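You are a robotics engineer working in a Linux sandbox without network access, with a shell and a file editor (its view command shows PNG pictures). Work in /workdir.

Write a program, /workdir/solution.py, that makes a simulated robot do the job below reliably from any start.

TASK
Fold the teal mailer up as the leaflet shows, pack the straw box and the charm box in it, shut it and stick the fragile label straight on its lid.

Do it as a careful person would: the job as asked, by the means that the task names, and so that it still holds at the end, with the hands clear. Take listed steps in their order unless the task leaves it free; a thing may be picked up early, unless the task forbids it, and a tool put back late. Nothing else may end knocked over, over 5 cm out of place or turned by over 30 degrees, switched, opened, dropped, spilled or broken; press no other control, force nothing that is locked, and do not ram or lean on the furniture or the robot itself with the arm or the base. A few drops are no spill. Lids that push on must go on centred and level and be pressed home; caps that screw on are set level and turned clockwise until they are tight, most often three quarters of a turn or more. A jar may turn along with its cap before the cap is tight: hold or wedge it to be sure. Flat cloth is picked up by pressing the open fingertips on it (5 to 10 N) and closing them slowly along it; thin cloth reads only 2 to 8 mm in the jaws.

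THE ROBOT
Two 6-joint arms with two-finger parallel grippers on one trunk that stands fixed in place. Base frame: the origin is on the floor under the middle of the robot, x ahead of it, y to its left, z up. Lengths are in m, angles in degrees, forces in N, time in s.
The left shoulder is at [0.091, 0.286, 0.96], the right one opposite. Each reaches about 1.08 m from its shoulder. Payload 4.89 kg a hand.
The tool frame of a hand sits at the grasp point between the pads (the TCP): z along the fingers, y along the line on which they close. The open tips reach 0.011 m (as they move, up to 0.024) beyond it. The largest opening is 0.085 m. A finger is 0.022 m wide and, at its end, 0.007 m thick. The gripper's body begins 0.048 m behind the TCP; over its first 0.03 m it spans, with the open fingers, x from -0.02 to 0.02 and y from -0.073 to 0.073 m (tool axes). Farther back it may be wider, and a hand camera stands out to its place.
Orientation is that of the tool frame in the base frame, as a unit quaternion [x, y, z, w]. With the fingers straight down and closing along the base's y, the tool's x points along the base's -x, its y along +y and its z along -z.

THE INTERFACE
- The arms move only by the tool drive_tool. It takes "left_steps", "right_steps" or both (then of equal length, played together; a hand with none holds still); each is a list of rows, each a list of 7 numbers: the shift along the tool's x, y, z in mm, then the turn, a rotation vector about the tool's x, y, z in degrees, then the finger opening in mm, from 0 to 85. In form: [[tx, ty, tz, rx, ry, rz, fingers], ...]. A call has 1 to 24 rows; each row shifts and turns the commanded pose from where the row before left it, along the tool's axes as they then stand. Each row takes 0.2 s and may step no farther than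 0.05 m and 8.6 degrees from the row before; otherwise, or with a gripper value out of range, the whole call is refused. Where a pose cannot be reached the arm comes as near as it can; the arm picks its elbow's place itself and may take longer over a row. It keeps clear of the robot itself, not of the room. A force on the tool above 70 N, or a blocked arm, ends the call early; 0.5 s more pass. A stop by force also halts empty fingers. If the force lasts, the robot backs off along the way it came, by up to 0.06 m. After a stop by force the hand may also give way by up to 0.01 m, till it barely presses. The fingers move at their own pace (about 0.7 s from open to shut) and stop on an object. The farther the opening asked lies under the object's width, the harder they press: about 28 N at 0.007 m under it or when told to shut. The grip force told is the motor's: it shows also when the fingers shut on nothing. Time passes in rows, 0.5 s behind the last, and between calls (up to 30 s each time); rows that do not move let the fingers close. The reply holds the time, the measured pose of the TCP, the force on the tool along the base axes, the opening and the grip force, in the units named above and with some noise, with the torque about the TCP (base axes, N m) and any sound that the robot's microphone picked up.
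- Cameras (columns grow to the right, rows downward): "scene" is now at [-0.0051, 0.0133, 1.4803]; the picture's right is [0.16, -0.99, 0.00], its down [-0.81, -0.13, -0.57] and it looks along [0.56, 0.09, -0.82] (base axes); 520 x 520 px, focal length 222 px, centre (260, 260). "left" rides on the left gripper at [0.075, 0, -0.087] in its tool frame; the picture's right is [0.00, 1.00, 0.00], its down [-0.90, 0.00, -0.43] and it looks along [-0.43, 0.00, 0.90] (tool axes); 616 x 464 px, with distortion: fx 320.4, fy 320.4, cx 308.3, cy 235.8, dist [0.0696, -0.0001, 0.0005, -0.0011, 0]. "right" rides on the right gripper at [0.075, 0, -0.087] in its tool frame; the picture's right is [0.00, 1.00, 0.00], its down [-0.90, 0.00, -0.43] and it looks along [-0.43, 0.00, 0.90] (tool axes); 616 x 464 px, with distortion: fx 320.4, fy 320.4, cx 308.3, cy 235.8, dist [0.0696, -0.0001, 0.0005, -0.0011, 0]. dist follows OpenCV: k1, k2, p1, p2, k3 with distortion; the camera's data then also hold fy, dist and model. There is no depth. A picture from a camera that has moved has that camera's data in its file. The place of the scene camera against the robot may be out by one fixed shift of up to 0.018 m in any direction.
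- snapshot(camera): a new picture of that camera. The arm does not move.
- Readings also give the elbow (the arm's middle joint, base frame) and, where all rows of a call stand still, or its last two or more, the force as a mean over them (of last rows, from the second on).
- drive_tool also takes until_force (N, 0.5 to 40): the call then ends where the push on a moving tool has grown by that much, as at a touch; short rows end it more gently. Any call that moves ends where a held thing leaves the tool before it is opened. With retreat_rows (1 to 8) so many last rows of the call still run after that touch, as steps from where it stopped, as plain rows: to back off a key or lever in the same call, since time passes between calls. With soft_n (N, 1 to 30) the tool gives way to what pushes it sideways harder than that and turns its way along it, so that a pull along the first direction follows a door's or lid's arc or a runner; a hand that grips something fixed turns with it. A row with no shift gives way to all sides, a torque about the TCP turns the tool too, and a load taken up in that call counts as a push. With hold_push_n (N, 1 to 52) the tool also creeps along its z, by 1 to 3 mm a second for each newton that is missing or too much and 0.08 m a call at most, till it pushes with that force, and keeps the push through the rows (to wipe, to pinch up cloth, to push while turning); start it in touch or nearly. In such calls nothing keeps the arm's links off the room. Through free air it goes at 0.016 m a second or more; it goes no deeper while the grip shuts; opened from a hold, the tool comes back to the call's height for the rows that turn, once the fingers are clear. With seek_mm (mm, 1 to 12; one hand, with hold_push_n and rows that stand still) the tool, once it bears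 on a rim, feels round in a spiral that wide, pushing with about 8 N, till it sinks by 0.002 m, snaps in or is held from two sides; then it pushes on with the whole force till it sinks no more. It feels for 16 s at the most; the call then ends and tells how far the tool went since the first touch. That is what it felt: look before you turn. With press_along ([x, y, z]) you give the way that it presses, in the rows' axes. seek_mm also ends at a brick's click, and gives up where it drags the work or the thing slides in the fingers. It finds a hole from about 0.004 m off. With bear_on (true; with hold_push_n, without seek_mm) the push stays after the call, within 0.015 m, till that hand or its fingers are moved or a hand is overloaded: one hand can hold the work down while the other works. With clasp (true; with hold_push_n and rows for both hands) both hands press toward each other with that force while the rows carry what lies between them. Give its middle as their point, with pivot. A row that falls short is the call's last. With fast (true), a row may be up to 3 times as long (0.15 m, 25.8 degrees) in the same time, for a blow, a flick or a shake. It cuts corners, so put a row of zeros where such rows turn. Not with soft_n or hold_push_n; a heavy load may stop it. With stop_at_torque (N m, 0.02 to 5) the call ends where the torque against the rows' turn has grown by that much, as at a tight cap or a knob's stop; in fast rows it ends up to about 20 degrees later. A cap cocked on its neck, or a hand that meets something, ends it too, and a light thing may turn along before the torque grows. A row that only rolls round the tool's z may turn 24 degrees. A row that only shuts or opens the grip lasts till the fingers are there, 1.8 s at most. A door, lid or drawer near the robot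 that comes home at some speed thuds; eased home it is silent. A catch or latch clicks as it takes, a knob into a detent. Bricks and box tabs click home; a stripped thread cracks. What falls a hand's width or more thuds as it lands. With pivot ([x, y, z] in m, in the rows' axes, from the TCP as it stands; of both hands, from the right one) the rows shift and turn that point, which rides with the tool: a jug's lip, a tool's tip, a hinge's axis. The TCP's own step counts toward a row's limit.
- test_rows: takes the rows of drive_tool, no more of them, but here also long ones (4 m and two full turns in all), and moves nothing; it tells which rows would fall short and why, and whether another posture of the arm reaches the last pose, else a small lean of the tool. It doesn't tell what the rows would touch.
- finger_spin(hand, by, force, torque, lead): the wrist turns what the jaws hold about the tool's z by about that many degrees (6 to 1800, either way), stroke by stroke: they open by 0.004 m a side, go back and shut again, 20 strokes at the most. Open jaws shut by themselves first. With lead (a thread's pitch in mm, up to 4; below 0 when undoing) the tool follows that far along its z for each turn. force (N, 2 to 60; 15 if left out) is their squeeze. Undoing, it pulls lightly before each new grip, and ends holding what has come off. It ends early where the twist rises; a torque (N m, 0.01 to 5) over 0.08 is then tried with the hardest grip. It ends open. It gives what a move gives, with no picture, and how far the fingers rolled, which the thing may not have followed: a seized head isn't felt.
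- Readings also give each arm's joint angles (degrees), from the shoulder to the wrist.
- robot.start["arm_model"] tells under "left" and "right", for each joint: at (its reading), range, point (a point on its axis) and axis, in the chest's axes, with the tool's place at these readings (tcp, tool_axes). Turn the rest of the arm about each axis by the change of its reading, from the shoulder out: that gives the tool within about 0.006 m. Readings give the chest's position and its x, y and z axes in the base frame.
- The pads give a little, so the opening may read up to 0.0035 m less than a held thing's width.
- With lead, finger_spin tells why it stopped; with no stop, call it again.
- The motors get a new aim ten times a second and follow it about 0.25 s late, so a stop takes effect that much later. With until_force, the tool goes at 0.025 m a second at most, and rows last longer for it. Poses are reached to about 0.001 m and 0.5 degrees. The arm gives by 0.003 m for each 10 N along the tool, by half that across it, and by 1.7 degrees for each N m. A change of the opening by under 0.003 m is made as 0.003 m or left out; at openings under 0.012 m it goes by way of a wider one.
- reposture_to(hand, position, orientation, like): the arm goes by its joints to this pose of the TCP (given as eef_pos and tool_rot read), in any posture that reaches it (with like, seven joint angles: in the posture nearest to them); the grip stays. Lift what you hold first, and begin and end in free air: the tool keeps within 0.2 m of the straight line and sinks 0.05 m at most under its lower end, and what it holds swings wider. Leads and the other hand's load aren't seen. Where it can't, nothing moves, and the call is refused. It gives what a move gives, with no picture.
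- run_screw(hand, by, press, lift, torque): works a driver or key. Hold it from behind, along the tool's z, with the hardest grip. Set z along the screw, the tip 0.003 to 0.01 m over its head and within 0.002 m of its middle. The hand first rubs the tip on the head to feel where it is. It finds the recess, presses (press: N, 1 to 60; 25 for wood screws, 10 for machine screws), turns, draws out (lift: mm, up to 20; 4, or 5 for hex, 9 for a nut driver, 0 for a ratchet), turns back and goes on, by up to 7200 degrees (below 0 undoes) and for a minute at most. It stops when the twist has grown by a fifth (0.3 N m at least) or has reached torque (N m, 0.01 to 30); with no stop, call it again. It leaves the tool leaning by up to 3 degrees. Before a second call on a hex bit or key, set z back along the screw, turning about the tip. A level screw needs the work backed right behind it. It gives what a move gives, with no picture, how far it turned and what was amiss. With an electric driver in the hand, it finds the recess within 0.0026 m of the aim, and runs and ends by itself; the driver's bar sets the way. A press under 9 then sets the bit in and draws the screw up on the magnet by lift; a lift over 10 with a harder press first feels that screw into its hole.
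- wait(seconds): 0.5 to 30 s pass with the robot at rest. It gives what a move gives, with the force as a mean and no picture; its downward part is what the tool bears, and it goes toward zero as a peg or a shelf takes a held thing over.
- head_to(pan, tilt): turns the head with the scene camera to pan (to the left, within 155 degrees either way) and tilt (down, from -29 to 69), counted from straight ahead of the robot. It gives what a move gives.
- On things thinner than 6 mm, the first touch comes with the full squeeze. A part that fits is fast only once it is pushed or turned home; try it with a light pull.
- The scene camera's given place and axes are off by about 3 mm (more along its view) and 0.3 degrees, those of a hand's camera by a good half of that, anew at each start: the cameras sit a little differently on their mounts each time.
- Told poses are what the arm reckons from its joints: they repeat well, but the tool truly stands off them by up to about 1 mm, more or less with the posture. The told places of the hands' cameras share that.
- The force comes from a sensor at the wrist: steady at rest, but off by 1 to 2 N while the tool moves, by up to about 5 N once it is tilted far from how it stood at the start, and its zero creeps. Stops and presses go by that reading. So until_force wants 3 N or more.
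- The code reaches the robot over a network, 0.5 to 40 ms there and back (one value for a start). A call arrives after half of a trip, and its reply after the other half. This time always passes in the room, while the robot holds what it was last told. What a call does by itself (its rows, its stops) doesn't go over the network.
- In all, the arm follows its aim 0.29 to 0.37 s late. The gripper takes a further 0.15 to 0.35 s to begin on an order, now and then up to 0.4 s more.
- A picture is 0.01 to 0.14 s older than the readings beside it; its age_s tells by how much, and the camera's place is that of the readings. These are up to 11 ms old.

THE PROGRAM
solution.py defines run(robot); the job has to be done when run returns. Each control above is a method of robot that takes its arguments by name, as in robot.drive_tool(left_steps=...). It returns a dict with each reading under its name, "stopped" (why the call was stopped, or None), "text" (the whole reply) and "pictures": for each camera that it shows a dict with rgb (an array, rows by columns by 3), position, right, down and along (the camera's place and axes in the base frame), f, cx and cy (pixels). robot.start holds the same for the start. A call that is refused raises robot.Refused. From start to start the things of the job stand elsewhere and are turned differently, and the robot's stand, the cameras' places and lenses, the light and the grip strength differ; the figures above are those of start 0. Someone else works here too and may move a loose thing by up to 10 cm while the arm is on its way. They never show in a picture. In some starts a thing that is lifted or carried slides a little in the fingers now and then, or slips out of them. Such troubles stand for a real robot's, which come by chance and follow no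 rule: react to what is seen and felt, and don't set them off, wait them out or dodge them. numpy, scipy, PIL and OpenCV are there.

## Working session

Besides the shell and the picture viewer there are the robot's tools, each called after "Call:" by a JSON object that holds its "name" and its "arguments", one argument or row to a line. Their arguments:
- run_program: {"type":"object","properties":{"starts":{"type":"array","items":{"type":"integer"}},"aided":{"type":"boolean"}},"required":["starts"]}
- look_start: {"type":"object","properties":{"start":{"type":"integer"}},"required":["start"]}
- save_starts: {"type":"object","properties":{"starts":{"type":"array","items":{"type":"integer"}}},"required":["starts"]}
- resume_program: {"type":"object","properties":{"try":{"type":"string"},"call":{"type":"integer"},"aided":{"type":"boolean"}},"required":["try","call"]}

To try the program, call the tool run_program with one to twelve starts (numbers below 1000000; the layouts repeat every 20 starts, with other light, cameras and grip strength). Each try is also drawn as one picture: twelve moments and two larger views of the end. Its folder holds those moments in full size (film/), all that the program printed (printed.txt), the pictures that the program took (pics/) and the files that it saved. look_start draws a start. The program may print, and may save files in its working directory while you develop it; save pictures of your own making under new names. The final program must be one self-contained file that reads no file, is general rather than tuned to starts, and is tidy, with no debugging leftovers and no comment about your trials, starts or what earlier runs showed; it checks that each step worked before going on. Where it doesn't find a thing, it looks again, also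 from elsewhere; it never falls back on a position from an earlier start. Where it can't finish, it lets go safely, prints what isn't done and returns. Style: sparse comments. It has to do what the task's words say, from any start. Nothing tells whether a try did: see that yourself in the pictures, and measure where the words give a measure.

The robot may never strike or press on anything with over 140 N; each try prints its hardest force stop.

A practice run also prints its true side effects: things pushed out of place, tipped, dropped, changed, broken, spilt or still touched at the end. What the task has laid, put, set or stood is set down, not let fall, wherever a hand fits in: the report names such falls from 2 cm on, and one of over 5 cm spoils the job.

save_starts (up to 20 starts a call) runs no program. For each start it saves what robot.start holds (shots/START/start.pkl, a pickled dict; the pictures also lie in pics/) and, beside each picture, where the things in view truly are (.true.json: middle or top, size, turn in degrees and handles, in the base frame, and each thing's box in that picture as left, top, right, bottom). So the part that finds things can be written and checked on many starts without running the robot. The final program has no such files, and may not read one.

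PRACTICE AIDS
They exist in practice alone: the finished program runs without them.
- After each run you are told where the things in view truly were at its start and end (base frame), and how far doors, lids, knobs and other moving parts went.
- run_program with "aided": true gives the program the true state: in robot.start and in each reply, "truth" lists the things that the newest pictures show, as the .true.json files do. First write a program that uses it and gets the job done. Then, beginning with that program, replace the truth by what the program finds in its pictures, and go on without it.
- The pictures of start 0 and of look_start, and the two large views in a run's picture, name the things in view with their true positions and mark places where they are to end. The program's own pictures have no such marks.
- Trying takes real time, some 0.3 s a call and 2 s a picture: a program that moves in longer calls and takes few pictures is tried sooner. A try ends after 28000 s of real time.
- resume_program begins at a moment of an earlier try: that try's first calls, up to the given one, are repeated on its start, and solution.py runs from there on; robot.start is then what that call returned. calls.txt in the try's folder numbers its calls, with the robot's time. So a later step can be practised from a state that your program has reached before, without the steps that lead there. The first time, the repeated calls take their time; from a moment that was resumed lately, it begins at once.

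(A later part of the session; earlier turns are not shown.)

```bash
cd /workdir && cat src/b_card.py src/c_sight.py
```

```text
CARD = 3.0
FINGER = np.array([(x, y * half, -back) for back, half in [(0, 3.8), *((b, 7.5) for b in range(2, 40))]
                   for x in (-11, 11) for y in (-1, 1)])


def mirrored(outline):
    return [*outline, *((-x, y) for x, y in reversed(outline))]


def blank():
    """Panels of the flat mailer: parent, a point on the crease, the way the panel lies from it, and its outline."""
    panels = {"floor": (None, (0, 0), Y, mirrored([(108.3, -66.5), (108.3, 66.5)])),
              "front": ("floor", (0, -66.5), -Y, mirrored([(11, -131.5), (104.8, -131.5), (104.8, -66.5)])),
              "back": ("floor", (0, 66.5), Y, mirrored([(104.8, 66.5), (104.8, 131.5)])),
              "lid": ("back", (0, 131.5), Y, mirrored([(97.3, 131.5), (97.3, 261.2)])),
              "tuck": ("lid", (0, 261.2), Y, mirrored([(93, 261.2), (93, 300), (87, 314), (73, 320)]))}
    for side in HANDS:
        g = SIGN[side]
        flaps = {"outer": ("floor", 108.3, [(108.3, -68), (173.3, -68), (173.3, 68), (108.3, 68)]),
                 "top": (side + " outer", 173.3, [(173.3, -68), (180, -68), (180, 68), (173.3, 68)]),
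                 "inner": (side + " top", 180, [(180, -63), (243.5, -61), (243.5, 61), (180, 63)]),
                 "wing": ("lid", 97.3, [(97.3, 133), (112, 137), (126, 147), (141, 164), (154, 187), (154, 235),
                                        (97.3, 255.5)])}
        for wall, end in (("front", -1), ("back", 1)):
            ear = [(104.8, 69), (168, 69), (168, 113), (143, 127), (104.8, 130)]
            flaps[wall + " ear"] = (wall, 104.8, [(x, end * y) for x, y in ear])
        for name, (parent, crease, outline) in flaps.items():
            panels[side + " " + name] = (parent, (g * crease, 0), g * X, [(g * x, y) for x, y in outline])
    return panels


PANELS = blank()


def spread(angles):
    """For each panel, the turn and shift that take its flat points (z from mid-card) into the mailer's frame."""
    placed = {None: (np.eye(3), CARD / 2 * Z)}
    for name, (parent, crease, out, _) in PANELS.items():
        rot, shift = placed[parent]
        fold, pivot = turn(np.cross(out, Z), angles.get(name, 0)), vec(*crease, 0)
        placed[name] = rot @ fold, shift + rot @ (pivot - fold @ pivot)
    return placed


class Crease:
    """A fold line and the panel beyond it, which lies along `out` when flat and folds toward `up`."""

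    def __init__(self, base, out, reach, half, up=Z):
        self.base, self.out, self.up, self.reach, self.half = vec(*base), out, up, reach, half
        self.along = np.cross(up, out)
        self.along *= np.sign(self.along @ (1, 1, 9))

    def axes(self, angle):
        return np.array([self.out * cos(angle) + self.up * sin(angle), self.along,
                         self.up * cos(angle) - self.out * sin(angle)])

    def behind(self, angle, radius, offset, axes, gap=0):
        """Where the shut fingertips stand when they touch the panel's outer face at that fold angle."""
        panel = self.axes(angle)
        points = FINGER @ axes.T @ panel.T + (radius, offset, 0)
        under = (points[:, 0] <= self.reach) & (np.abs(points[:, 1]) <= self.half)
        height = points[under, 2].max() if under.any() else 0
        return self.base + vec(radius, offset, -CARD / 2 - gap - height) @ panel



def corners(xs, ys, zs):
    return np.array([(x, y, z) for x in xs for y in ys for z in zs], float)


def hand_parts(opening):
    """Convex pieces of a hand, in tool axes from between the fingertips."""
    parts = [corners((-56, 42), (-45, 45), (-100, -300)), corners((-22, 22), (-40, 40), (-58, -100)),
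             corners((40, 102), (-20, 20), (-104, -142))]
    for g in (-1, 1):
        pad = corners((-12, 12), (g * opening / 2, g * (opening / 2 + 9)), (1, -24))
        joint = corners((-15, 15), (g * opening / 2.5, g * (opening * 0.62 + 23)), (-42,))
        parts += [np.r_[pad, joint], np.r_[joint, corners((-16, 16), (0, g * (64 + opening / 7)), (-84, -98))]]
    return parts


class Camera:
    """What is learnt of a camera: its shift and turn from the told place, and its colour cast."""

    def __init__(self, on_hand):
        self.mount, self.cast, self.greys = np.zeros(6), np.ones(3, np.float32), 2000
        self.slack = [1.5] * 3 + [0.15] * 3 if on_hand else [10] * 3 + [0.3] * 3
        self.noise = 1.3 if on_hand else 3.5

    def balanced(self, rgb):
        top = rgb.max(2)
        grey = rgb[(rgb.min(2) > 0.72 * top) & (top > 60) & (top < 240)]
        if len(grey) > self.greys:
            self.cast, self.greys = np.median(grey / grey.mean(1, keepdims=True), axis=0), len(grey)
        return rgb / self.cast


class View:
    """One picture, undistorted and white-balanced, with the hands masked out."""

    def __init__(self, picture, camera, hands):
        self.camera = camera
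        self.told = 1000 * vec(*picture["position"]), np.column_stack([picture[k] for k in ("right", "down", "along")])
        self.focal, self.centre = vec(picture["f"], picture.get("fy", picture["f"])), vec(picture["cx"], picture["cy"])
        lens = np.array([[self.focal[0], 0, self.centre[0]], [0, self.focal[1], self.centre[1]], [0, 0, 1]])
        framed = np.dstack([picture["rgb"], np.full(picture["rgb"].shape[:2], 255)]).astype(np.float32)
        framed = cv2.undistort(framed, lens, vec(*picture.get("dist", [0] * 5)))
        rgb = camera.balanced(cv2.GaussianBlur(framed[..., :3], (0, 0), 0.7))
        self.rgb, self.hsv = rgb, cv2.cvtColor(rgb / 255, cv2.COLOR_RGB2HSV)
        self.chroma = np.maximum(rgb[..., 1:].min(2) - rgb[..., 0], 0)
        self.teal = ((self.chroma > 0.27 * (rgb[..., 1] + 8)) & (np.abs(self.hsv[..., 0] - 182) < 14)).astype(np.float32)
        blind = (framed[..., 3] < 250).astype(np.uint8)
        for tip, rot, opening in hands:
            for part in hand_parts(opening):
                points = tip + part @ rot.T
                if self.local(points)[:, 2].min() > 5:
                    outline = cv2.convexHull(self.project(points).astype(np.int32))
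                    cv2.fillConvexPoly(blind, outline, 1)
        self.clear = 1 - cv2.dilate(blind, np.ones((5, 5), np.uint8)).astype(np.float32)

    def eye(self):
        (place, axes), mount = self.told, self.camera.mount
        return place + axes @ mount[:3], axes @ Rotation.from_rotvec(mount[3:], degrees=True).as_matrix()

    def local(self, points):
        place, axes = self.eye()
        return (points - place) @ axes

    def project(self, points):
        local = self.local(points)
        return local[..., :2] / np.maximum(local[..., 2:], 1) * self.focal + self.centre

    def rays(self, pixels):
        flat = (pixels - self.centre) / self.focal
        return np.concatenate([flat, np.ones_like(flat[..., :1])], -1) @ self.eye()[1].T

    def onto(self, pixels, height):
        """Where these pixels lie on the level plane at that height."""
        place, rays = self.eye()[0], self.rays(pixels)
        return place + rays * (height - place[2]) / np.minimum(rays[..., 2:], -0.05)

    @staticmethod
    def sample(image, pixels):
        return cv2.remap(image, pixels.astype(np.float32), None, cv2.INTER_LINEAR)

    def plan(self, image, xs, ys, height):
        """The image as seen from straight above, for things at that height; rows follow xs, columns ys."""
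        return self.sample(image, self.project(np.dstack(np.meshgrid(xs, ys, [height], indexing="ij"))))

    def scale(self, points):
        return self.focal[0] / np.maximum(self.local(points)[:, 2], 30)

    def nearest_steps(self, points, pixels, normals, reach):
        """Where teal ends along each normal, within `reach` mm: pixels off, whether it does, and pixels searched."""
        spans = np.minimum(np.hypot(2, reach * self.scale(points)), 40)
        offsets = np.arange(-int(spans.max()) - 3, int(spans.max()) + 4)
        line = pixels[:, None] + offsets[:, None] * normals[:, None]
        chroma, teal, clear = (self.sample(image, line) for image in (self.chroma, self.teal, self.clear))
        slope = (chroma[:, :-4] + chroma[:, 1:-3] - chroma[:, 3:-1] - chroma[:, 4:]) / 2
        strength = (slope / np.maximum(chroma[:, :-4], 12) * teal[:, :-4] * clear[:, 4:])[:, 1:-1]
        away = np.abs(offsets[3:-3]) / spans[:, None]
        rows, best = np.arange(len(pixels)), np.argmax(strength * (1 - 0.4 * away) - 9 * (away > 1), 1)
        before, at, after = (slope[rows, best + k] for k in range(3))
        fine = np.clip((before - after) / np.minimum(2 * (before + after - 2 * at), -1e-3), -1, 1)
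        return offsets[3:-3][best] + fine, strength[rows, best] > 0.3, spans


def card_model():
    """For each panel its bounding planes with their colours, and points along its rim with the way out."""
    solids, rim = [], []
    for index, (name, (parent, crease, out, outline)) in enumerate(PANELS.items()):
        creases = [(c, o) for n, (p, c, o, _) in PANELS.items() if p and name in (n, p)]
        points = np.array([vec(*p, 0) for p in outline])
        planes = [(*Z, CARD / 2, True), (*-Z, CARD / 2, True)]
        for a, b in zip(points, np.roll(points, -1, 0)):
            normal = np.cross(unit(b - a), Z)
            normal *= np.sign(normal @ (a - points.mean(0)))
            planes.append((*normal, normal @ a, any(abs((a - vec(*c, 0)) @ o) + abs((b - a) @ o) < 0.1 for c, o in creases)))
            count = int(np.linalg.norm(b - a) / 7)
            rim += [(index, *(a + (b - a) * (k + 0.5) / count), *unit(b - a), *normal) for k in range(count)]
        solids.append(np.array(planes, float))
    rim = np.array(rim)
    return solids, rim[:, 0].astype(int), rim[:, 1:4], rim[:, 4:7], rim[:, 7:]


SOLIDS, RIM_PANEL, RIM_POINT, RIM_ALONG, RIM_OUT = card_model()
NAMES = list(PANELS)


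def lineage(name):
    return [name, *lineage(PANELS[name][0])] if name else []


CARRIES = np.array([[joint in lineage(name) for joint in NAMES] for name in NAMES])


class Card:
    """The mailer as it stands: the frame of its floor and the angle of each fold."""

    def __init__(self, frame, angles):
        self.frame, self.angles = frame, dict(angles)
        placed = spread(angles)
        self.rots = np.array([frame.axes @ placed[name][0] for name in NAMES])
        self.shifts = np.array([frame.world(placed[name][1]) for name in NAMES])

    def outlines(self):
        return [np.array([(*p, 0) for p in PANELS[name][3]]) @ rot.T + shift
                for name, rot, shift in zip(NAMES, self.rots, self.shifts)]

    def cast(self, eye, rays):
        """Depth at which each ray meets the card, and whether it meets teal there rather than a cut edge."""
        depth, teal = np.full(len(rays), np.inf), np.zeros(len(rays), bool)
        for planes, rot, shift in zip(SOLIDS, self.rots, self.shifts):
            normals = planes[:, :3] @ rot.T
            slopes = rays @ normals.T + 1e-12
            meets = (planes[:, 3] - normals @ (eye - shift)) / slopes
            entries = np.where(slopes < 0, meets, -np.inf)
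            entry = entries.max(1)
            hit = (entry < np.where(slopes > 0, meets, np.inf).min(1)) & (entry < depth) & (entry > 0)
            depth[hit], teal[hit] = entry[hit], planes[entries[hit].argmax(1), 4]
        return depth, teal

    def edges(self, view):
        """Rim points at which the view should show teal ending: panel, point, pixel, and the way out in the picture."""
        panels, eye, rots = RIM_PANEL, view.eye()[0], self.rots[RIM_PANEL]
        points, along, out = (np.einsum("nij,nj->ni", rots, v) for v in (RIM_POINT, RIM_ALONG, RIM_OUT))
        points = points + self.shifts[panels]
        points += CARD / 2 * rots[:, :, 2] * np.sign(np.sum((eye - points) * rots[:, :, 2], 1, keepdims=True))
        pixels = view.project(points)
        normals = (view.project(points + along) - pixels) @ [[0, 1], [-1, 0]]
        normals *= np.sign(np.sum(normals * (view.project(points + out) - pixels), 1, keepdims=True))
        normals /= np.linalg.norm(normals, axis=1, keepdims=True) + 1e-9
        clear = view.sample(view.clear, pixels[None])[0] > 0.99
        panels, points, pixels, normals = (v[clear] for v in (panels, points, pixels, normals))
        depth, teal = self.cast(eye, view.rays(np.r_[pixels - 2 * normals, pixels + 1.5 * normals]))
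        nearer = view.local(points)[:, 2] - depth.reshape(2, -1)
        inside, outside = teal.reshape(2, -1)
        keep = inside & ~outside & (nearer.max(0, initial=-np.inf) < 8 + 0.03 * view.local(points)[:, 2])
        return panels[keep], points[keep], pixels[keep], normals[keep]

    def support(self, views):
        """For each rim point that should show, whether it does."""
        shown = [np.zeros(0, bool)]
        for view in views:
            _, points, pixels, normals = self.edges(view)
            if len(pixels):
                shown.append(view.nearest_steps(points, pixels, normals, 2)[1])
        return np.concatenate(shown)

    def evidence(self, views):
        """How much of the outline shows, less what is missing; rim points that overlap in a picture count once."""
        total = 0
        for view in views:
            _, points, pixels, normals = self.edges(view)
            if len(pixels):
                shown = view.nearest_steps(points, pixels, normals, 2)[1]
                cells = pixels // (9 * view.scale(self.frame.origin[None]))
                total += len(np.unique(cells[shown], axis=0)) - 3 * len(np.unique(cells[~shown], axis=0))
        return total

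    def scanned(self, views, joint, low, high):
        """The same card with that fold at the angle which the views bear out best."""
        cards = [self] + [Card(self.frame, {**self.angles, joint: angle}) for angle in np.arange(low, high + 1, 3.5)]
        return max(cards, key=lambda card: card.evidence(views) + 4 * (card is self))

    def equations(self, view, reach, cameras):
        """How far each rim point is off, how that changes with frame, folds and mounts, and how far was searched.

        All are in units of the point's noise."""
        panels, points, pixels, normals = self.edges(view)
        if not len(pixels):
            return np.zeros((0, 6 + len(NAMES) + 6 * len(cameras)))
        misses, found, spans = view.nearest_steps(points, pixels, normals, reach)
        pull = np.stack([np.sum((view.project(points + step) - pixels) * normals, 1) for step in np.eye(3)], 1)

        def twist(pivot):
            return np.radians(np.cross(points - pivot, pull))

        columns = [*pull.T, twist(self.frame.origin)[:, 2]]
        for index, (_, crease, out, _) in enumerate(PANELS.values()):
            rot = self.rots[index]
            columns.append(CARRIES[panels, index] * (twist(rot @ vec(*crease, 0) + self.shifts[index]) @ rot @ np.cross(out, Z)))
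        eye, axes = view.eye()
        for camera in cameras:
            columns += list(-np.c_[pull @ axes, twist(eye) @ axes].T * (camera is view.camera))
        noise = np.hypot(view.camera.noise, view.scale(points))
        return (np.array([*columns, misses, spans]) / noise).T[found]

    def fitted(self, views, slack, reaches=(14, 9, 5, 3, 2), cameras=()):
        """The card that fits the views best; `slack` tells how far each value may be off. Sets `cameras` right too."""
        mounts, values = [camera.mount for camera in cameras], ["x", "y", "z", "yaw", *NAMES]
        slack = {"x": 20, "y": 20, "yaw": 10, **slack}
        prior = 1 / np.concatenate([[slack.get(n, 0.01) for n in values], *(c.slack for c in cameras)]) ** 2
        card, moved = self, np.concatenate([np.zeros(4 + len(NAMES)), *mounts])
        for reach in reaches:
            table = np.vstack([card.equations(view, reach, cameras) for view in views])
            slopes, misses, spans = table[:, :-2], table[:, -2], table[:, -1]
            change = np.zeros(len(prior))
            for part in np.geomspace(1, 0.35, 5):
                weights = 0.6 / (1 + ((misses - slopes @ change) / (part * spans)) ** 2) ** 2
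                normal = slopes.T * weights @ slopes + np.diag(prior)
                change = np.linalg.solve(normal, slopes.T * weights @ misses - prior * moved)
            moved += change
            for mount, value in zip(mounts, moved[4 + len(NAMES):].reshape(-1, 6)):
                mount[:] = value
            card = Card(Frame(self.frame.origin + moved[:3], self.frame.yaw + moved[3]),
                        {n: self.angles.get(n, 0) + d for n, d in zip(NAMES[1:], moved[5:]) if n in self.angles or n in slack})
        return card

    def searched(self, view, yaws):
        """The same card at the place and turn on the table at which its outline covers the teal best."""
        height, cell = self.frame.origin[2], 5
        xs, ys, reach = np.arange(0, 1500, cell), np.arange(-950, 950, cell), 450 // cell
        teal = view.plan(np.where(view.clear, view.teal, 0.3).astype(np.float32), xs, ys, height)
        best = -np.inf, None
        for yaw in yaws:
            shape = np.zeros((2 * reach + 1,) * 2, np.float32)
            for outline in Card(Frame(self.frame.origin, yaw), self.angles).outlines():
                cells = (view.onto(view.project(outline), height) - self.frame.origin)[:, 1::-1] / cell + reach
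                cv2.fillConvexPoly(shape, np.round(cells).astype(np.int32), 1)
            scores = cv2.filter2D(teal - 0.4, -1, 2 * shape - cv2.dilate(shape, np.ones((9, 9))))
            row, column = np.unravel_index(scores.argmax(), scores.shape)
            best = max(best, (scores.max(), (xs[row], ys[column], yaw)), key=lambda b: b[0])
        x, y, yaw = best[1]
        return Card(Frame((x, y, height), yaw), self.angles)


def greens(view):
    r, g, b = cv2.split(cv2.GaussianBlur(view.rgb, (0, 0), 0.6))
    return [np.minimum(g - b, g - r) / (g + 10) > level for level in (0.1, 0.15, 0.21)]


def purples(view):
    r, g, b = cv2.split(cv2.GaussianBlur(view.rgb, (0, 0), 0.6))
    return [np.minimum(b - g, 2 * r - 1.6 * g) / (b + 10) > level for level in (0.12, 0.2, 0.28)]


def oranges(view):
    hue, saturation, value = cv2.split(view.hsv)
    red, yellow = np.abs(wrap(hue - 28)) < 42, np.abs(hue - 56) < 10
    return [(red & (saturation > level) | yellow & (saturation > 0.4)) & (value > least)
            for level, least in ((0.27, 0.72), (0.45, 0.6), (0.66, 0.38), (0.72, 0.2))]


THINGS = {"straw box": (greens, (150, 45, 18)), "charm box": (purples, (70, 50, 20)), "label": (oranges, (90, 90, 0))}
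FEEDER_TOP = 75
FEEDER = corners((-60, 60), (-21, 97), (0,))


def block(size):
    return corners((-size[0] / 2, size[0] / 2), (-size[1] / 2, size[1] / 2), (0, size[2]))


def patches(masks):
    for mask in masks:
        mask = cv2.morphologyEx(mask.astype(np.uint8), cv2.MORPH_OPEN, np.ones((3, 3)))
        numbers, _ = ndimage.label(cv2.dilate(mask, np.ones((5, 5))))
        for number in np.flatnonzero(np.bincount(numbers[mask > 0]) > 40):
            yield np.argwhere((numbers == number) & (mask > 0))[:, ::-1]


def matched(sights, shape, start):
    """The shape's frame that fits its patch in each view, and the misfit (under 1 is a match).

    With one view the shape only slides and turns from `start`; with more it also rises and tilts."""
    ways = np.array([(cos(a), sin(a)) for a in range(0, 360, 6)]).T
    extents = np.concatenate([(pixels @ ways).max(0) + 0.4 for _, pixels in sights])

    def placed(change):
        x, y, yaw, z, *tilt = np.pad(change, (0, 6 - len(change)))
        return Frame(start.origin + (x, y, z), start.yaw + yaw, start.tilt + tilt)

    def misses(change):
        return np.concatenate([(view.project(placed(change).world(shape)) @ ways).max(0) for view, _ in sights]) - extents

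    fit = least_squares(misses, np.zeros(3 if len(sights) == 1 else 6), loss="soft_l1", max_nfev=40)
    frame, (view, pixels) = placed(fit.x), sights[0]
    area = cv2.contourArea(cv2.convexHull(view.project(frame.world(shape)).astype(np.float32)))
    return frame, np.abs(fit.fun).mean() / (1.2 + np.sqrt(area) / 50) + (len(pixels) < 0.4 * area)


def best_match(matches):
    frame, misfit = min(matches, key=lambda match: match[1], default=(None, 1))
    return frame if misfit < 1 else None


def candidates(view, name, foot):
    """Patches of about the thing's colour and size, each with a rough frame."""
    colours, size = THINGS[name]
    for pixels in patches(colours(view)):
        centre, (across, along), angle = cv2.minAreaRect(view.onto(pixels, foot + size[2])[:, :2].astype(np.float32))
        if 0.6 < max(across, along) / size[0] < 1.6 and view.sample(view.clear, pixels[None, :30000]).mean() > 0.8:
            yaw = wrap(angle + 90 * (along > across) + 90, 90 if size[0] == size[1] else 180) - 90
            yield pixels, Frame((*centre, foot), yaw)


def locate(view, name, foot):
    """The frame of a thing that lies flat with its foot at that height, or None if the view does not show it whole."""
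    return best_match(matched([(view, pixels)], block(THINGS[name][1]), rough) for pixels, rough in candidates(view, name, foot))


def triangulate(views, name, near):
    """The frame of a thing that may lie tilted or on top of something, from two views."""
    first, second = ([(pixels, rough) for pixels, rough in candidates(view, name, near[2])
                      if np.linalg.norm(rough.origin - near) < 70] for view in views)
    return best_match(matched(list(zip(views, (pixels, other))), block(THINGS[name][1]), Frame(rough.origin, rough.yaw, tilt))
                      for pixels, rough in first for other, _ in second for tilt in ((0, 20), (0, -20)))


def table_edge(view, frame):
    """How far ahead of the robot the table begins: the first long, straight step in brightness before the mailer."""
    xs, ys = frame.origin[0] - np.arange(0.0, 400), frame.origin[1] + np.arange(-450, 451, 10)
    height = frame.origin[2]
    light = np.log(view.plan(view.rgb.sum(2), xs, ys, height) + 30)
    bare = view.plan(view.clear * (1 - cv2.dilate(view.teal, np.ones((5, 5)))), xs, ys, height) > 0.99
    slopes = np.ma.array(ndimage.gaussian_filter1d(light, 2, 0, order=1), mask=~bare)
    strength = np.abs(np.ma.median(slopes, 1).filled(0)) * (bare.sum(1) > 12)
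    peaks = np.flatnonzero((strength == ndimage.maximum_filter1d(strength, 11)) & (strength > 0.25 * strength.max()))
    return xs[peaks[0]] if len(peaks) else None
```

```bash
cd /workdir && cat src/d_job.py src/e_place.py
```

```text
TABLE = 740
UPRIGHT = tool()


def leaning(angle, azimuth, roll=0):
    """Tool axes that lean toward the azimuth (0 in front, 90 to the right), with the camera on the low side."""
    return turn(Z, azimuth) @ tool(front=angle, roll=roll)


def moved(waypoint, shift):
    return waypoint[0] + shift, *waypoint[1:]


def ramp(keys, steps):
    """The keys with more between them, so that no value changes by more than its step."""
    keys = np.array(keys, float)
    filled = [keys[0]]
    for a, b in zip(keys, keys[1:]):
        filled += list(np.linspace(a, b, int(np.ceil(np.max(np.abs(b - a) / steps))) + 1)[1:])
    return filled


def arc(waypoint_at, start, end, step=10):
    return [waypoint_at(angle) for angle in ramp([start, end], step)[1:]]


def perch(hand, height=200):
    """Where a hand waits and looks at the mailer."""
    return vec(SIGN[hand] * 205, -55, height), leaning(20, SIGN[hand] * 75), 0


class Job:
    """What is known of the table, and the moves that all steps share.

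    A waypoint is a fingertip point, tool axes and an opening, in the mailer's frame unless another is given."""

    def __init__(self, robot):
        self.rig = Rig(robot)
        self.cameras = {name: Camera(name in HANDS) for name in ("scene", *HANDS)}
        self.card = Card(Frame((650, 0, TABLE), -90), {})
        self.edge = None
        self.things = {}
        self.locked = {}
        self.ways_out = {}

    @property
    def frame(self):
        return self.card.frame

    def angle(self, *joints):
        return sum(self.card.angles.get(joint, 0) for joint in joints)

    def force(self, hand):
        return self.rig.force(hand) @ self.frame.axes

    def go(self, paths, frame=None, **options):
        poses = {hand: [(frame or self.frame).pose(*w) for w in (path if isinstance(path, list) else [path])]
                 for hand, path in paths.items()}
        self.drive(poses, **options)

    def drive(self, poses, **options):
        if not self.rig.move(poses, **options):
            raise Failed(self.rig.reply["stopped"] or "a pose is out of reach")

    def park(self, height=200):
        self.go({hand: perch(hand, height) for hand in HANDS if hand not in self.ways_out})

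    def view(self, camera, picture=None):
        hands = [(self.rig.tip(hand), self.rig.pose(hand)[1], self.rig.opening(hand)) for hand in HANDS]
        return View(picture or self.rig.picture(camera), self.cameras[camera], hands)

    def look(self, expected=None):
        """Finds the mailer anew. `expected` gives the likely angle, least and most, of the folds that were worked."""
        expected = expected or {}
        folded = {joint: angle for joint, angle in self.card.angles.items() if abs(angle) > 6}
        guess = Card(self.frame, {**folded, **{joint: span[0] for joint, span in expected.items()}, **self.locked})
        slack = {joint: 0.5 if joint in self.locked else 15 if joint in expected else 4 if joint in folded else 2
                 for joint in NAMES[1:]}
        self.rig.resync([hand for hand in HANDS if hand not in self.ways_out])
        for height in (None, 290):
            if height:
                self.park(height)
            views = [self.view(camera) for camera in self.cameras]
            for lost in (False, True):
                card = guess
                if lost:
                    card = card.searched(views[0], self.frame.yaw + np.arange(-40, 41, 5)).fitted(views[:1], {}, (12, 8, 4))
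                card = card.fitted(views, slack)
                for joint, (_, least, most) in expected.items():
                    card = card.scanned(views, joint, least, most)
                card = card.fitted(views, slack, (8, 5, 3, 2))
                shown = card.support(views)
                if shown.sum() > max(30, 0.65 * len(shown)):
                    self.card = card
                    return views
        raise Failed("the mailer does not look as it should")

    def hold(self, hand, place, axes, opening, force, above=40, lean=0 * Z):
        """Presses the flat card on the table with the fingertips."""
        point = vec(*place, CARD + 11 * abs(axes[2, 0]) + (opening / 2 + 3.8) * abs(axes[2, 1]))
        self.go({hand: [(point + up * Z, axes, opening) for up in (above, 15, 5)]})
        zero = self.force(hand)
        loose = min(85, opening + 5) if opening else 0
        self.ways_out[hand] = [self.frame.pose(point + up * Z, axes, loose) for up in (0, 5, 40, 140)]
        push = -0.2 * force * (Z + axes[:, 2] * axes[2, 2])
        self.go({hand: [(point + part * push, axes, opening) for part in (0, 0.5, 1)]})
        push -= (force * Z - lean - self.force(hand) + zero) * (0.25, 0.3, 0.4)
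        self.go({hand: (point + push, axes, opening)})

    def pinch(self, hand, way_in, thickness):
        """Comes in along the waypoints, takes the wall that stands at the last, and bears down on it a little."""
        point, axes, opening = way_in[-1]
        self.go({hand: way_in[:-1]})
        self.go({hand: way_in[-1]}, step=20)
        self.ways_out[hand] = [self.frame.pose(point, axes, 0)] + [self.frame.pose(*w) for w in way_in[::-1]]
        self.go({hand: [(point, axes, 0)] * 2 + [(point - down * Z, axes, 0) for down in (2, 4)]})
        if abs(self.rig.opening(hand) - thickness) > 2.2:
            raise Failed("the wall is not in the jaws")

    def let_go(self, hand):
        self.drive({hand: self.ways_out.pop(hand)})

    def withdraw(self):
        """Frees both hands from wherever they stopped and takes them back to their perches."""
        rig = self.rig
        for hand in sorted(HANDS, key=lambda h: h in self.ways_out):
            if hand in self.ways_out:
                rig.move({hand: self.ways_out.pop(hand)})
            else:
                rig.settle(hand)
                if rig.opening(hand) > 2:
                    rig.grip(hand, min(85, rig.opening(hand) + 8))
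                rig.move({hand: rig.shifted(hand, -50 * rig.aim[hand][1][:, 2])}, step=15)
            rig.move({hand: rig.shifted(hand, max(0, self.frame.origin[2] + 200 - rig.tip(hand)[2]) * Z)}, step=25)
        for hand in HANDS:
            rig.move({hand: self.frame.pose(*perch(hand))})

    def attempt(self, step, *arguments):
        """Runs a step; if it fails, frees the hands and tells why."""
        try:
            step(self, *arguments)
        except Failed as error:
            self.withdraw()
            return str(error)
        return None

    def ensure(self, what, step, done, expected=None, tries=4):
        """Runs the step and looks, until it is seen to be done."""
        for _ in range(tries):
            trouble = self.attempt(*step)
            self.look(expected)
            if done():
                return
        raise Failed(f"{what} ({trouble or 'it did not stay'})")


OVERHANG_AT = 105


def survey(job):
    """Finds the flat mailer, the table's edge and the loose things, and sets the scene camera right."""
    rig = job.rig
    scene = job.view("scene", rig.robot.start["pictures"]["scene"])
    for height in (240, 290, 200):
        card = job.card.searched(scene, np.arange(-270, 90, 5))
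        above = Frame((np.clip(card.frame.origin[0] + 30, 550, 800), card.frame.origin[1], TABLE), -90)
        job.go({hand: ((SIGN[hand] * 240, 0, height), UPRIGHT, 0) for hand in HANDS}, above)
        views = {camera: job.view(camera) for camera in job.cameras}
        scene, near = views["scene"], [views[hand] for hand in HANDS]
        card = card.searched(scene, card.frame.yaw + np.arange(-40, 41, 5)).fitted([scene], {}, (12, 8, 4))
        card = card.fitted(near, {"z": 10}, (25, 16, 10, 5, 3))
        if card.support(near).mean() > 0.75:
            job.card = card.fitted([scene, *near], {"z": 3}, (8, 5, 3, 2, 2), [scene.camera])
            job.edge = table_edge(scene, job.frame)
            for name in THINGS:
                spot(job, name, [*near, scene])
            if job.edge and len(job.things) == len(THINGS):
                return
    raise Failed("the mailer, the boxes and the label were not all found")


def foot(job, name):
    return job.frame.origin[2] + FEEDER_TOP * (name == "label")


def spot(job, name, views):
    for view in views:
        frame = locate(view, name, foot(job, name))
        if frame:
            job.things[name] = frame
            return frame
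    return None


def footprint(job, name):
    points = job.things[name].world(FEEDER if name == "label" else block(THINGS[name][1]))
    return cv2.convexHull(points[:, :2].astype(np.float32))[:, 0]


def room_at(job, point):
    return -max(cv2.pointPolygonTest(footprint(job, name), tuple(point[:2]), True) for name in THINGS)


def working_place(job):
    """Square to the table, with the front wall over its edge and room for the hands on both sides."""
    least, most = -200, 200
    for name in THINGS:
        ys, room = footprint(job, name)[:, 1], 310 if name == "label" else 280
        if ys.mean() < job.frame.origin[1]:
            least = max(least, ys.max() + room)
        else:
            most = min(most, ys.min() - room)
    y = np.clip(0, least, most) if least < most else (least + most) / 2
    return Frame((job.edge + OVERHANG_AT, y, job.frame.origin[2]), -90)


def route(job, goal, notches):
    """Frames along the bowed way to the goal that keeps the blank farthest from the other things."""
    start, cell = job.frame, 4
    free = np.ones((400, 500), np.uint8)
    for name in THINGS:
        cv2.fillConvexPoly(free, (footprint(job, name)[:, ::-1] / cell + (250, 0)).astype(np.int32), 0)
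    room = cell * (ndimage.distance_transform_edt(free) - ndimage.distance_transform_edt(1 - free))

    def frames(bow):
        return [Frame(start.origin + (goal.origin - start.origin) * t + 4 * t * (1 - t) * bow,
                      start.yaw + wrap(goal.yaw - start.yaw) * t) for t in np.linspace(0, 1, 13)[1:]]

    def cost(bow):
        total = np.linalg.norm(bow) + 10 * max(bow[0], 0)
        for frame in frames(bow):
            cells = frame.world(RIM_POINT)[:, :2] / cell + (0, 250)
            total += max(0, 25 - ndimage.map_coordinates(room, cells.T, order=1, mode="nearest").min()) ** 2
            total += max(0, job.edge + 15 - frame.world(notches)[:, 0].min()) ** 2
        return total

    return frames(min((vec(x, y, 0) for x in range(-60, 21, 20) for y in range(-75, 76, 15)), key=cost))


def slide(job):
    """Cages the blank between two fingertips in opposite notches and slides it to the working place."""
    turning = 1 if wrap(job.frame.yaw + 90) < 0 else -1
    way = max((turning, -turning), key=lambda w: min(18, *(room_at(job, job.frame.world((g * 177, g * w * 80.5, 0))) for g in (-1, 1))))
    notch = {hand: SIGN[hand] * vec(177, way * 80.5, 0) for hand in HANDS}
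    aside = {hand: SIGN[hand] * vec(5, way * 5, 0) for hand in HANDS}
    for height in (110, 60):
        job.go({hand: (notch[hand] + aside[hand] + height * Z, UPRIGHT, 0) for hand in HANDS})
    before = job.frame
    views = job.look()
    for name in THINGS:
        spot(job, name, views[::-1])
    if np.linalg.norm(job.frame.origin - before.origin) > 25:
        raise Failed("the mailer was moved")
    job.go({hand: [(notch[hand] + aside[hand] + up * Z, UPRIGHT, 0) for up in (40, 15, 6)] for hand in HANDS})
    zero = {hand: job.force(hand) for hand in HANDS}
    depth = dict.fromkeys(HANDS, -1.5)
    for _ in range(8):
        loose = [hand for hand in HANDS if (job.force(hand) - zero[hand])[2] < 2]
        if not loose:
            break
        depth.update({hand: depth[hand] + 1.5 for hand in loose})
        job.go({hand: (notch[hand] + aside[hand] - depth[hand] * Z, UPRIGHT, 0) for hand in loose})
    heights = [job.rig.tip(hand)[2] + (job.force(hand) - zero[hand])[2] / 8 for hand in HANDS]
    if loose or np.ptp(heights) > 2.5:
        raise Failed("a fingertip is not on the table")
    job.go({hand: (notch[hand] - depth[hand] * Z, UPRIGHT, 0) for hand in HANDS}, step=5)
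    goal = working_place(job)
    slack = goal.origin - job.frame.origin
    frames = route(job, Frame(goal.origin + np.clip(slack, -6, 6), goal.yaw), np.array(list(notch.values())))
    job.drive({hand: [f.pose(notch[hand] - depth[hand] * Z, UPRIGHT) for f in frames] for hand in HANDS}, step=15)
    job.go({hand: [(notch[hand] + aside[hand] + up * Z, UPRIGHT, 0) for up in (0, 20, 110)] for hand in HANDS}, frames[-1])
    job.card = Card(Frame((*goal.origin[:2], np.mean(heights)), goal.yaw), job.card.angles)
    job.park()


def in_place(job):
    goal = working_place(job)
    ahead, aside, _ = job.frame.origin - goal.origin
    return -12 < ahead < 8 and abs(aside) < 15 and abs(wrap(job.frame.yaw - goal.yaw)) < 5


def calibrate(job):
    """Sets the cameras right from views of the flat blank with the hands rolled different ways."""
    views = [job.view(camera) for camera in job.cameras]
    for x, y, azimuth in ((150, 40, 170), (150, 20, 60), (190, -40, -40)):
        job.go({hand: ((SIGN[hand] * x, y, 170), leaning(0, SIGN[hand] * azimuth), 0) for hand in HANDS}, twist=8.5)
        views += [job.view(hand) for hand in HANDS]
    job.park()
    cameras = list(job.cameras.values())
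    before = [camera.mount.copy() for camera in cameras]
    card = job.card.fitted(views, {}, (8, 5, 3, 2, 2), cameras)
    if min(card.support([view]).mean() for view in views) > 0.7:
        job.card = card
        return True
    for camera, mount in zip(cameras, before):
        camera.mount = mount
    job.look()
    return False
```

```bash
cd /workdir && cat src/f_fold.py
```

```text
LID_TOP = 66


def wedge(crease, angles, offsets, depths, leans):
    """Waypoints by fold angle for a finger that leans to the front and has its face on the panel's free edge."""
    def at(angle, gap=0):
        offset, depth, lean = (np.interp(angle, angles, values) for values in (offsets, depths, leans))
        axes = leaning(lean, 0)
        radius = crease.reach - depth * sin(min(angle + lean, 90)) + 11 * cos(angle + lean)
        return crease.behind(angle, radius, offset, axes) + crease.axes(angle)[0] * (gap - 1.5 * (angle < 40)), axes, 0
    return at


def break_back(job):
    """Holds the back wall down and lifts the floor by the overhanging front, so that the lid stands up a little."""
    at = wedge(Crease((0, 66.5, 1.5), -Y, 198, 104), (0, 60), (30, 30), (15, 15), (30, 15))
    axes = leaning(30, -90)
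    job.go({"left": ((-25, 98, 120), axes, 35), "right": moved(at(0, 15), 120 * Z)})
    job.hold("left", (25, 98), axes, 35, 25, lean=-4 * Y)
    job.go({"right": [moved(at(0, 15), 25 * Z), at(0, 15)]}, step=25)
    job.go({"right": [at(0, 5), at(0), *arc(at, 0, 20, 3), *arc(at, 20, 62, 7)]})
    job.rig.wait(4)
    job.go({"right": [*arc(at, 62, 22), at(18, 25), ((70, -150, 150), UPRIGHT, 0), perch("right")]})
    job.let_go("left")
    job.park()
    hold_floor(job)


def hold_floor(job):
    if "right" not in job.ways_out:
        axes = leaning(44, 25)
        job.go({"right": ((75, -46, 160), axes, 20)})
        job.hold("right", (75, -46), axes, 20, 20, above=70)


def raise_back(job):
    """Gets a finger under the tuck flap from the side and swings the lid over."""
    crease, start = Crease((0, 66.5, 1.5), Y, 253, 93), job.angle("back") - 8

    def at(angle, gap=0):
        radius, azimuth, offset = (np.interp(angle, (17, 50, 100), v) for v in ((226, 220, 212), (62, 90, 90), (82, 78, 75)))
        axes = leaning(45, -azimuth)
        return crease.behind(angle, radius, -offset, axes, gap), axes, 0

    hold_floor(job)
    job.go({"left": ((-220, 170, 200), leaning(30, -70), 0)})
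    job.go({"left": [moved(at(start, 3), vec(-90, 0, 70)), moved(at(start, 3), -45 * X), at(start, 3)]}, step=25)
    job.go({"left": arc(at, start, 132, 7)})
    job.rig.wait(5)
    job.go({"left": [*arc(at, 132, 66), moved(at(62), -160 * X), perch("left")]})
    job.let_go("right")
    job.park()


def fold_front(job):
    """Folds the front wall till its ears meet the side walls, as card springs back by nearly half."""
    at = wedge(Crease((0, -66.5, 1.5), -Y, 65.5, 104), (0, 60, 80, 115), (28, 28, 40, 62), (15, 15, 16, 18), (28, 20, 20, 25))
    axes = leaning(30, -90)
    job.go({"left": ((-20, 0, 140), axes, 0), "right": moved(at(0, 15), 140 * Z)})
    job.hold("left", (10, 28), axes, 0, 28, lean=-5 * Y)
    job.go({"right": [moved(at(0, 15), 25 * Z), at(0, 15)]}, step=25)
    job.go({"right": [at(0, 5), at(0), *arc(at, 0, 30, 5), *arc(at, 30, 130)]})
    job.go({"right": arc(at, 130, 145, 3)})
    job.rig.wait(6)
    job.go({"right": [*arc(at, 145, 70, 19), moved(at(68), -15 * Y), moved(at(68), vec(0, -15, 100)), perch("right")]})
    job.let_go("left")
    job.park()


def fold_back(job):
    """Tips the lid forward from behind, slides down to the back wall and folds that far past upright."""
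    crease, start = Crease((0, 66.5, 1.5), Y, 253, 93), job.angle("back") - 8
    holder = leaning(6, 90)

    def at(angle, radius, lean=0, gap=0):
        axes = leaning(lean, -90, 2 * lean - 90)
        return crease.behind(angle, radius, -1.7 * lean, axes, gap), axes, 0

    behind, clear = at(start, 222, 45, 3), at(80, 222, 45, 3)
    job.go({"right": ((222, -10, 150), holder, 70), "left": ((-240, behind[0][1], 230), behind[1], 0)})
    job.hold("right", (220, 0), holder, 70, 28)
    job.go({"left": [moved(behind, -45 * X), behind]}, step=25)
    job.go({"left": [at(*key) for key in ramp([(start, 222, 45), (100, 222, 45), (130, 230, 0), (130, 52, 0)], (7, 17, 4))]})
    job.go({"left": [at(angle, 52) for angle in ramp([130, 163], 4.2)]})
    job.rig.wait(6)
    keys = [(163, 52, 0), (130, 52, 0), (125, 230, 0), (100, 222, 45), (80, 222, 45)]
    job.go({"left": [*(at(*key) for key in ramp(keys, (10, 90, 4))), clear, moved(clear, -150 * X), perch("left")]})
    job.let_go("right")
    job.park()


def hold_front(job, hand):
    if hand in job.ways_out:
        return
    if job.ways_out:
        job.let_go(OTHER[hand])
        job.park()
        job.look({"front": (83, 70, 95)})

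    def at(tilt, height, opening):
        rot = turn(X, tilt)
        return vec(SIGN[hand] * 45, -66.5, 1.5) + rot @ (height * Z), rot @ leaning(25, SIGN[hand] * 90), opening

    job.pinch(hand, [at(np.clip(90 - job.angle("front"), 0, 14), height, 44) for height in (150, 80, 46, 36)], CARD)
    job.go({hand: at(-1, 32, 0)}, twist=4)
    job.ways_out[hand] = [job.frame.pose(*at(0, *key)) for key in ((36, 0), (36, 36), (46, 36), (80, 36), (150, 36))]


def fold_ear(job, hand, wall):
    """Sweeps an ear in with a fingertip while the other hand holds the front wall."""
    g, end = SIGN[hand], -1 if wall == "front" else 1
    crease = Crease((g * 104.8, end * 66.5, 1.5), g * X, 63, 70, -end * Y)
    hold_front(job, OTHER[hand])

    def at(angle, radius, height, right, front, gap=0):
        axes = tool(g * right, front)
        return crease.behind(angle, radius, height, axes, gap), axes, 0

    if wall == "front":
        keys = [(-15, 46, 30, 0, 10), (0, 46, 30, 0, 10), (90, 46, 32, 0, 0), (163, 50, 30, 0, 0)]
        first = at(*keys[0], gap=6)
        job.go({hand: [moved(first, 120 * Z), moved(first, 15 * Z), first]})
    else:
        keys = [(-42, 52, 16, 35, 0), (0, 54, 15, 35, 5), (30, 54, 16, 32, 15), (90, 50, 24, 18, 22), (125, 50, 22, 6, 24),
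                (168, 52, 14, 0, 24)]
        first = at(*keys[0], gap=6)
        job.go({hand: [((g * 235, 20, 150), first[1], 0), moved(first, vec(g * 70, 0, 85)), moved(first, vec(g * 12, 0, 15)), first]})
    path = [at(*key) for key in ramp(keys, (10, 9, 9, 7, 7))]
    job.go({hand: path})
    job.rig.wait(5)
    between_ears = vec(g * 205, 0, 200), leaning(20, g * 90), 0
    job.go({hand: [*path[-2:-7:-2], moved(path[-6], 50 * Z), moved(path[-6], vec(0, -end * 20, 110)), between_ears]})


def tuck_point(job, x, depth):
    """The point of the standing tuck flap that lies so far under its top edge, and the flap's tilt."""
    index = NAMES.index("tuck")
    point = job.frame.local(job.card.rots[index] @ vec(x, 320 - depth, 0) + job.card.shifts[index])
    return point, turn(X, job.angle("back", "lid", "tuck") - 90)


def hold_tuck(job, hand):
    g = SIGN[hand]
    point, tilt = tuck_point(job, g * 40, 33)
    axes = tilt @ leaning(25, g * 90)
    job.pinch(hand, [(vec(g * 200, 0, 290), axes, 45), (point - 90 * axes[:, 2] + 10 * Z, axes, 45),
                     (point - 45 * axes[:, 2], axes, 45), (point, axes, 45)], CARD)


def set_back(job, hand, angle):
    """Takes the lid by its top and leans the back wall to that angle."""
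    hold_tuck(job, hand)
    hinge, swing = job.frame.world((0, 66.5, 1.5)), angle - job.angle("back")

    def swung(pose, part=1):
        rot = turn(job.frame.axes[:, 0], swing * part)
        return hinge + rot @ (pose[0] - hinge), rot @ pose[1], pose[2]

    way_out = job.ways_out[hand]
    job.drive({hand: [swung(way_out[0], part) for part in np.linspace(0, 1, 5)]})
    job.rig.wait(2)
    job.ways_out[hand] = [swung(pose) for pose in way_out[:-1]] + way_out[-1:]
    job.let_go(hand)
    job.park()


def hold_side(job, hand):
    if hand in job.ways_out:
        return
    if job.ways_out:
        job.let_go(OTHER[hand])
        job.park()
        job.look()
    job.pinch(hand, [(vec(SIGN[hand] * 105, 0, up), UPRIGHT, 26) for up in (150, 80, 38)], 9.7)


def pry(job, hand, y):
    """Lifts the flat inner wall by pushing on its cut edge and swinging that up."""
    g = SIGN[hand]
    axes, crease = leaning(0, g * 90), Crease((g * 177, y, 0), g * X, 66.5, 61)
    level = 0

    def at(angle, bite):
        return crease.base + (crease.reach - bite) * crease.axes(angle)[0] + 11 * crease.out + level * Z, axes, 0

    beside = at(0, -7)
    job.go({hand: [moved(beside, up * Z) for up in (100, 20, 4)]})
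    zero = job.force(hand)
    job.go({hand: [moved(beside, up * Z) for up in (1, -1)]})
    level = np.clip(((job.force(hand) - zero)[2] - 2) / 2.5 - 1, -2.5, 2)
    bite = 6
    job.go({hand: [at(0, b) for b in (-3, 0, 3, bite)]})
    for _ in range(4):
        push = (job.force(hand) - zero) @ crease.out
        if push > 14:
            break
        bite += min(4, (15 - push) / 1.8)
        job.go({hand: at(0, bite)})
    job.go({hand: [*arc(lambda a: at(a, bite), 0, 16, 2.7), *arc(lambda a: at(a, bite), 16, 55, 5.6)]})
    job.rig.wait(3)
    job.go({hand: [*arc(lambda a: at(a, bite), 55, 30, 9), at(30, -4), at(27, -14), moved(at(30, -14), 70 * Z), perch(hand)]})


def roll_side(job, hand):
    """Stands the outer wall up, then rolls the inner wall over the ears between the open jaws and squeezes."""
    g, y = SIGN[hand], -5

    def under(outer, inner, radius, gap=0):
        lean, swing, offset = (np.interp(outer, (10, 50), values) for values in ((40, 45), (15, 0), (-42, y)))
        axes, mirror = turn(Z, -g * swing) @ tool(g * lean), vec(g, 1, 1)
        rot, shift = spread({"right outer": outer, "right top": inner / 4})["right top"]
        crease = Crease(mirror * (rot @ vec(180, 0, 0) + shift), mirror * rot[:, 0], 63.5, 61, mirror * rot[:, 2])
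        return crease.behind(inner * 3 / 4, radius, offset, axes, gap), axes, 0

    def astride(top, inner, radius, opening=None):
        total = top + inner
        lean = min(45, (180 - total) / 2)
        normal, across, back = vec(cos(total), sin(total)), vec(cos(lean), -sin(lean)), vec(sin(lean), cos(lean))
        touch = vec(108.3, 66.5) + 6.7 * vec(-sin(top), cos(top)) + radius * vec(-sin(total), cos(total)) + 1.5 * normal
        if opening is None:
            opening = max(9.7, (109.8 - touch[0]) / cos(lean)) if total >= 90 else 31
        touch -= min(0, -3.8 * across @ normal, (2 * back - 7.5 * across) @ normal) * normal
        x, z = touch + opening / 2 * across
        return vec(g * x, y, z), tool(g * lean), opening

    def jaws(opening, z, lean=0, wall=109.8):
        return vec(g * (wall - opening / 2), y, z), tool(g * lean), opening

    start = min(24, job.angle(*(f"{hand} {part}" for part in ("outer", "top", "inner"))) + 1)
    first = under(0, start, 52, 2)
    job.go({hand: [moved(first, vec(g * 14, 0, up)) for up in (90, 30)]})
    job.go({hand: [moved(first, vec(g * 14, 0, 2)), first]}, step=15)
    # sliding toward the crease under load would fold the inner wall instead, so the finger steps back to go deeper
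    for keys in ([(0, start, 52), (4, 42, 45), (88, 45, 45)], [(88, 45, 45), (38, 30, 45), (38, 30, 13), (90, 32, 13)]):
        job.go({hand: [under(*key) for key in ramp(keys, (7, 6, 16))]})
    job.go({hand: [astride(8, 30, 13, opening) for opening in (10, 20, 31)]})
    keys = [(8, 35, 14), (50, 40, 14), (96, 40, 14), (72, 48, 30), (72, 50, 46), (72, 86, 46)]
    for leg in zip(keys, keys[1:]):
        job.go({hand: [astride(*key) for key in ramp(leg, (6, 6, 4))[1:]]})
    job.go({hand: [jaws(27, 24, 3), jaws(28.5, 24, -4, 112.4)]})
    job.go({hand: [jaws(opening, 26.8 - opening / 10, -4, 112.4) for opening in (25, 22, 19, 16, 13)]})
    job.go({hand: [(*jaws(9.7, 25)[:2], 0)] * 2})
    if not 7 < job.rig.opening(hand) < 13:
        raise Failed("the wall is not in the jaws")
    job.rig.grip(hand, 13)


def seat_side(job, hand, clicks):
    """Presses the wall's top down with the palm till both tabs click; the jaws only guide, as a firm grip would not slide."""
    rig, axes, x, opening = job.rig, tool(front=33), SIGN[hand] * 105.3, 8.8
    for depth in (-6, -8, -8, -11, -11, -11):
        for _ in range(3):
            job.go({hand: ((x, 30, 21), axes, 14)})
            rig.grip(hand, opening)
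            if rig.squeeze(hand) > 20:
                opening += 0.3
            elif rig.squeeze(hand) < 8 and rig.opening(hand) > 10.1:
                opening -= 0.4
            else:
                break
        job.go({hand: [((x, 30, z), axes, rig.aim[hand][2]) for z in (*np.linspace(17, depth, 8), depth, depth, 4, 11)]})
        if rig.clicks >= clicks:
            break
    job.go({hand: [((x, 30, 14), axes, 16), ((x, 30, 22), axes, 26), ((x, 0, 75), axes, 26), ((x, -30, 130), axes, 26), perch(hand)]})


def fold_wing(job, hand):
    """Sweeps a lid wing in with a fingertip while the other hand holds the lid's top."""
    g = SIGN[hand]
    hold_tuck(job, OTHER[hand])
    crease = Crease((g * 97.3, job.frame.local(job.card.outlines()[NAMES.index("lid")].mean(0))[1], 140), g * X, 56.7, 50, -Y)

    def at(angle, radius, front, gap=0):
        axes = tool(g * 35, front)
        return crease.behind(angle, radius, 0, axes, gap), axes, 0

    path = [at(*key) for key in ramp([(-10, 44, 0), (90, 44, 0), (130, 46, 5), (168, 48, 10)], (10, 9, 7))]
    first = at(-10, 44, 0, 6)
    job.go({hand: [((g * 250, 30, 190), first[1], 0), moved(first, vec(g * 80, 0, 40)), moved(first, vec(g * 30, 0, 10)), first]})
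    job.go({hand: path})
    job.rig.wait(6)
    job.go({hand: [*path[-2:-10:-2], moved(path[-10], vec(g * 30, 0, 10)), perch(hand, 260)]})
    job.let_go(OTHER[hand])
    job.park(260)


def nearer_hand(job):
    return "left" if job.frame.origin[1] > 0 else "right"


def fold_tuck(job):
    """Presses on the tuck flap's top edge with a flat fingertip until it buckles forward, and folds it down."""
    hand = nearer_hand(job)
    hinge, start = tuck_point(job, 0, 58.8)[0], job.angle("back", "lid", "tuck") - 90

    def at(angle, gap=0, lid=0):
        if angle < 90:
            reach = vec(0, -58.8 * sin(angle), 58.8 * cos(angle) + 1.5 * sin(angle))
        else:
            reach = vec(0, -11 - 47 * sin(angle), 47 * cos(angle) + 1.5)
        return hinge + reach + vec(0, -129.7 * sin(lid), 129.7 * (cos(lid) - 1) + gap), UPRIGHT, 0

    job.go({hand: [((SIGN[hand] * 150, 10, 290), UPRIGHT, 0), at(start, 25), at(start, 3)]})
    opening = [(0, 0, 0), (0, -3, 0), (3, -3, 2), (6, -3, 4), (10, -3, 5), (16, -2, 4), (21, -2, 3), (26, -2, 2), (31, -2, 1)]
    job.go({hand: [at(max(angle, start), gap, lid) for angle, gap, lid in opening]})
    job.go({hand: arc(at, max(start, 30), 118, 7.5)})
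    job.rig.wait(5)
    job.go({hand: [*arc(at, 118, 60, 20), at(60, 30), perch(hand, 330)]})
    job.park(330)


def shut(job):
    """Steers the tuck flap inside the front wall in the V of the open jaws, with a fingertip behind the box as a stop."""
    hand = nearer_hand(job)
    g, opening = SIGN[hand], 50
    way_in = [(vec(-g * x, y, z), tool(-g * 45), 0) for x, y, z in ((200, 70, 150), (138, 92, 52), (88, 92, 22), (88, 80, 22))]
    job.go({OTHER[hand]: way_in})
    job.ways_out[OTHER[hand]] = [job.frame.pose(*w) for w in way_in[::-1]]
    hinge = vec(-g * 70, 66.5, 66.5)

    def die(lid, tuck, lean):
        along, across = vec(0, sin(lean), -cos(lean)), vec(0, cos(lean), sin(lean))
        knee = hinge + 129.7 * vec(0, -sin(lid), cos(lid)) + 1.5 / cos(tuck / 2) * vec(0, cos(lid + tuck / 2), sin(lid + tuck / 2))
        rear, front = np.tan(np.radians([lid - lean, 180 - lid - tuck + lean]))
        depth = opening / (rear + front)
        return knee + depth * along + (depth * rear - opening / 2) * across, turn(X, lean) @ leaning(0, g * 90), opening

    def press(lid, lean=0):
        touch = hinge + 84.7 * vec(0, -sin(lid), cos(lid)) + 1.5 * vec(0, cos(lid), sin(lid))
        return touch - opening / 2 * vec(0, cos(lean), sin(lean)), turn(X, lean) @ leaning(0, g * 90), opening

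    keys = ramp([(0, 102, 0), (30, 100, 0), (55, 112, 20), (62, 115, 25), (69, 114, 25)], 4)
    keys = [key for key in keys if key[0] > job.angle("lid") - 6]
    if keys:
        lid, tuck, lean = keys[0]
        first = die(lid, 91, lean)
        way_in = [(first[0] + 2 * Y - up * first[1][:, 2], *first[1:]) for up in (65, 35, 15, 0)]
        job.go({hand: [((g * 100, 20, 280), first[1], opening), *way_in[:2]]})
        job.go({hand: [*way_in[2:], moved(die(lid, tuck, lean), Y)]})
        job.go({hand: [*(die(*key) for key in keys[1:]), *(press(*key) for key in ((69, 20), (70, 12), (72, 5)))]})
    else:
        job.go({hand: [moved(press(70), vec(g * 150, 0, 80)), moved(press(70), 40 * Z)]})
    job.go({hand: [press(lid) for lid in (76, 80, 84, 88, 90, 92, 94)]})
    job.rig.wait(8)
    if job.frame.local(job.rig.tip(hand))[2] > LID_TOP + 3.5:
        raise Failed("the lid does not go down")
    job.go({hand: [press(lid) for lid in (90, 85, 80, 70, 55)]})
    job.let_go(OTHER[hand])
    job.park()
```

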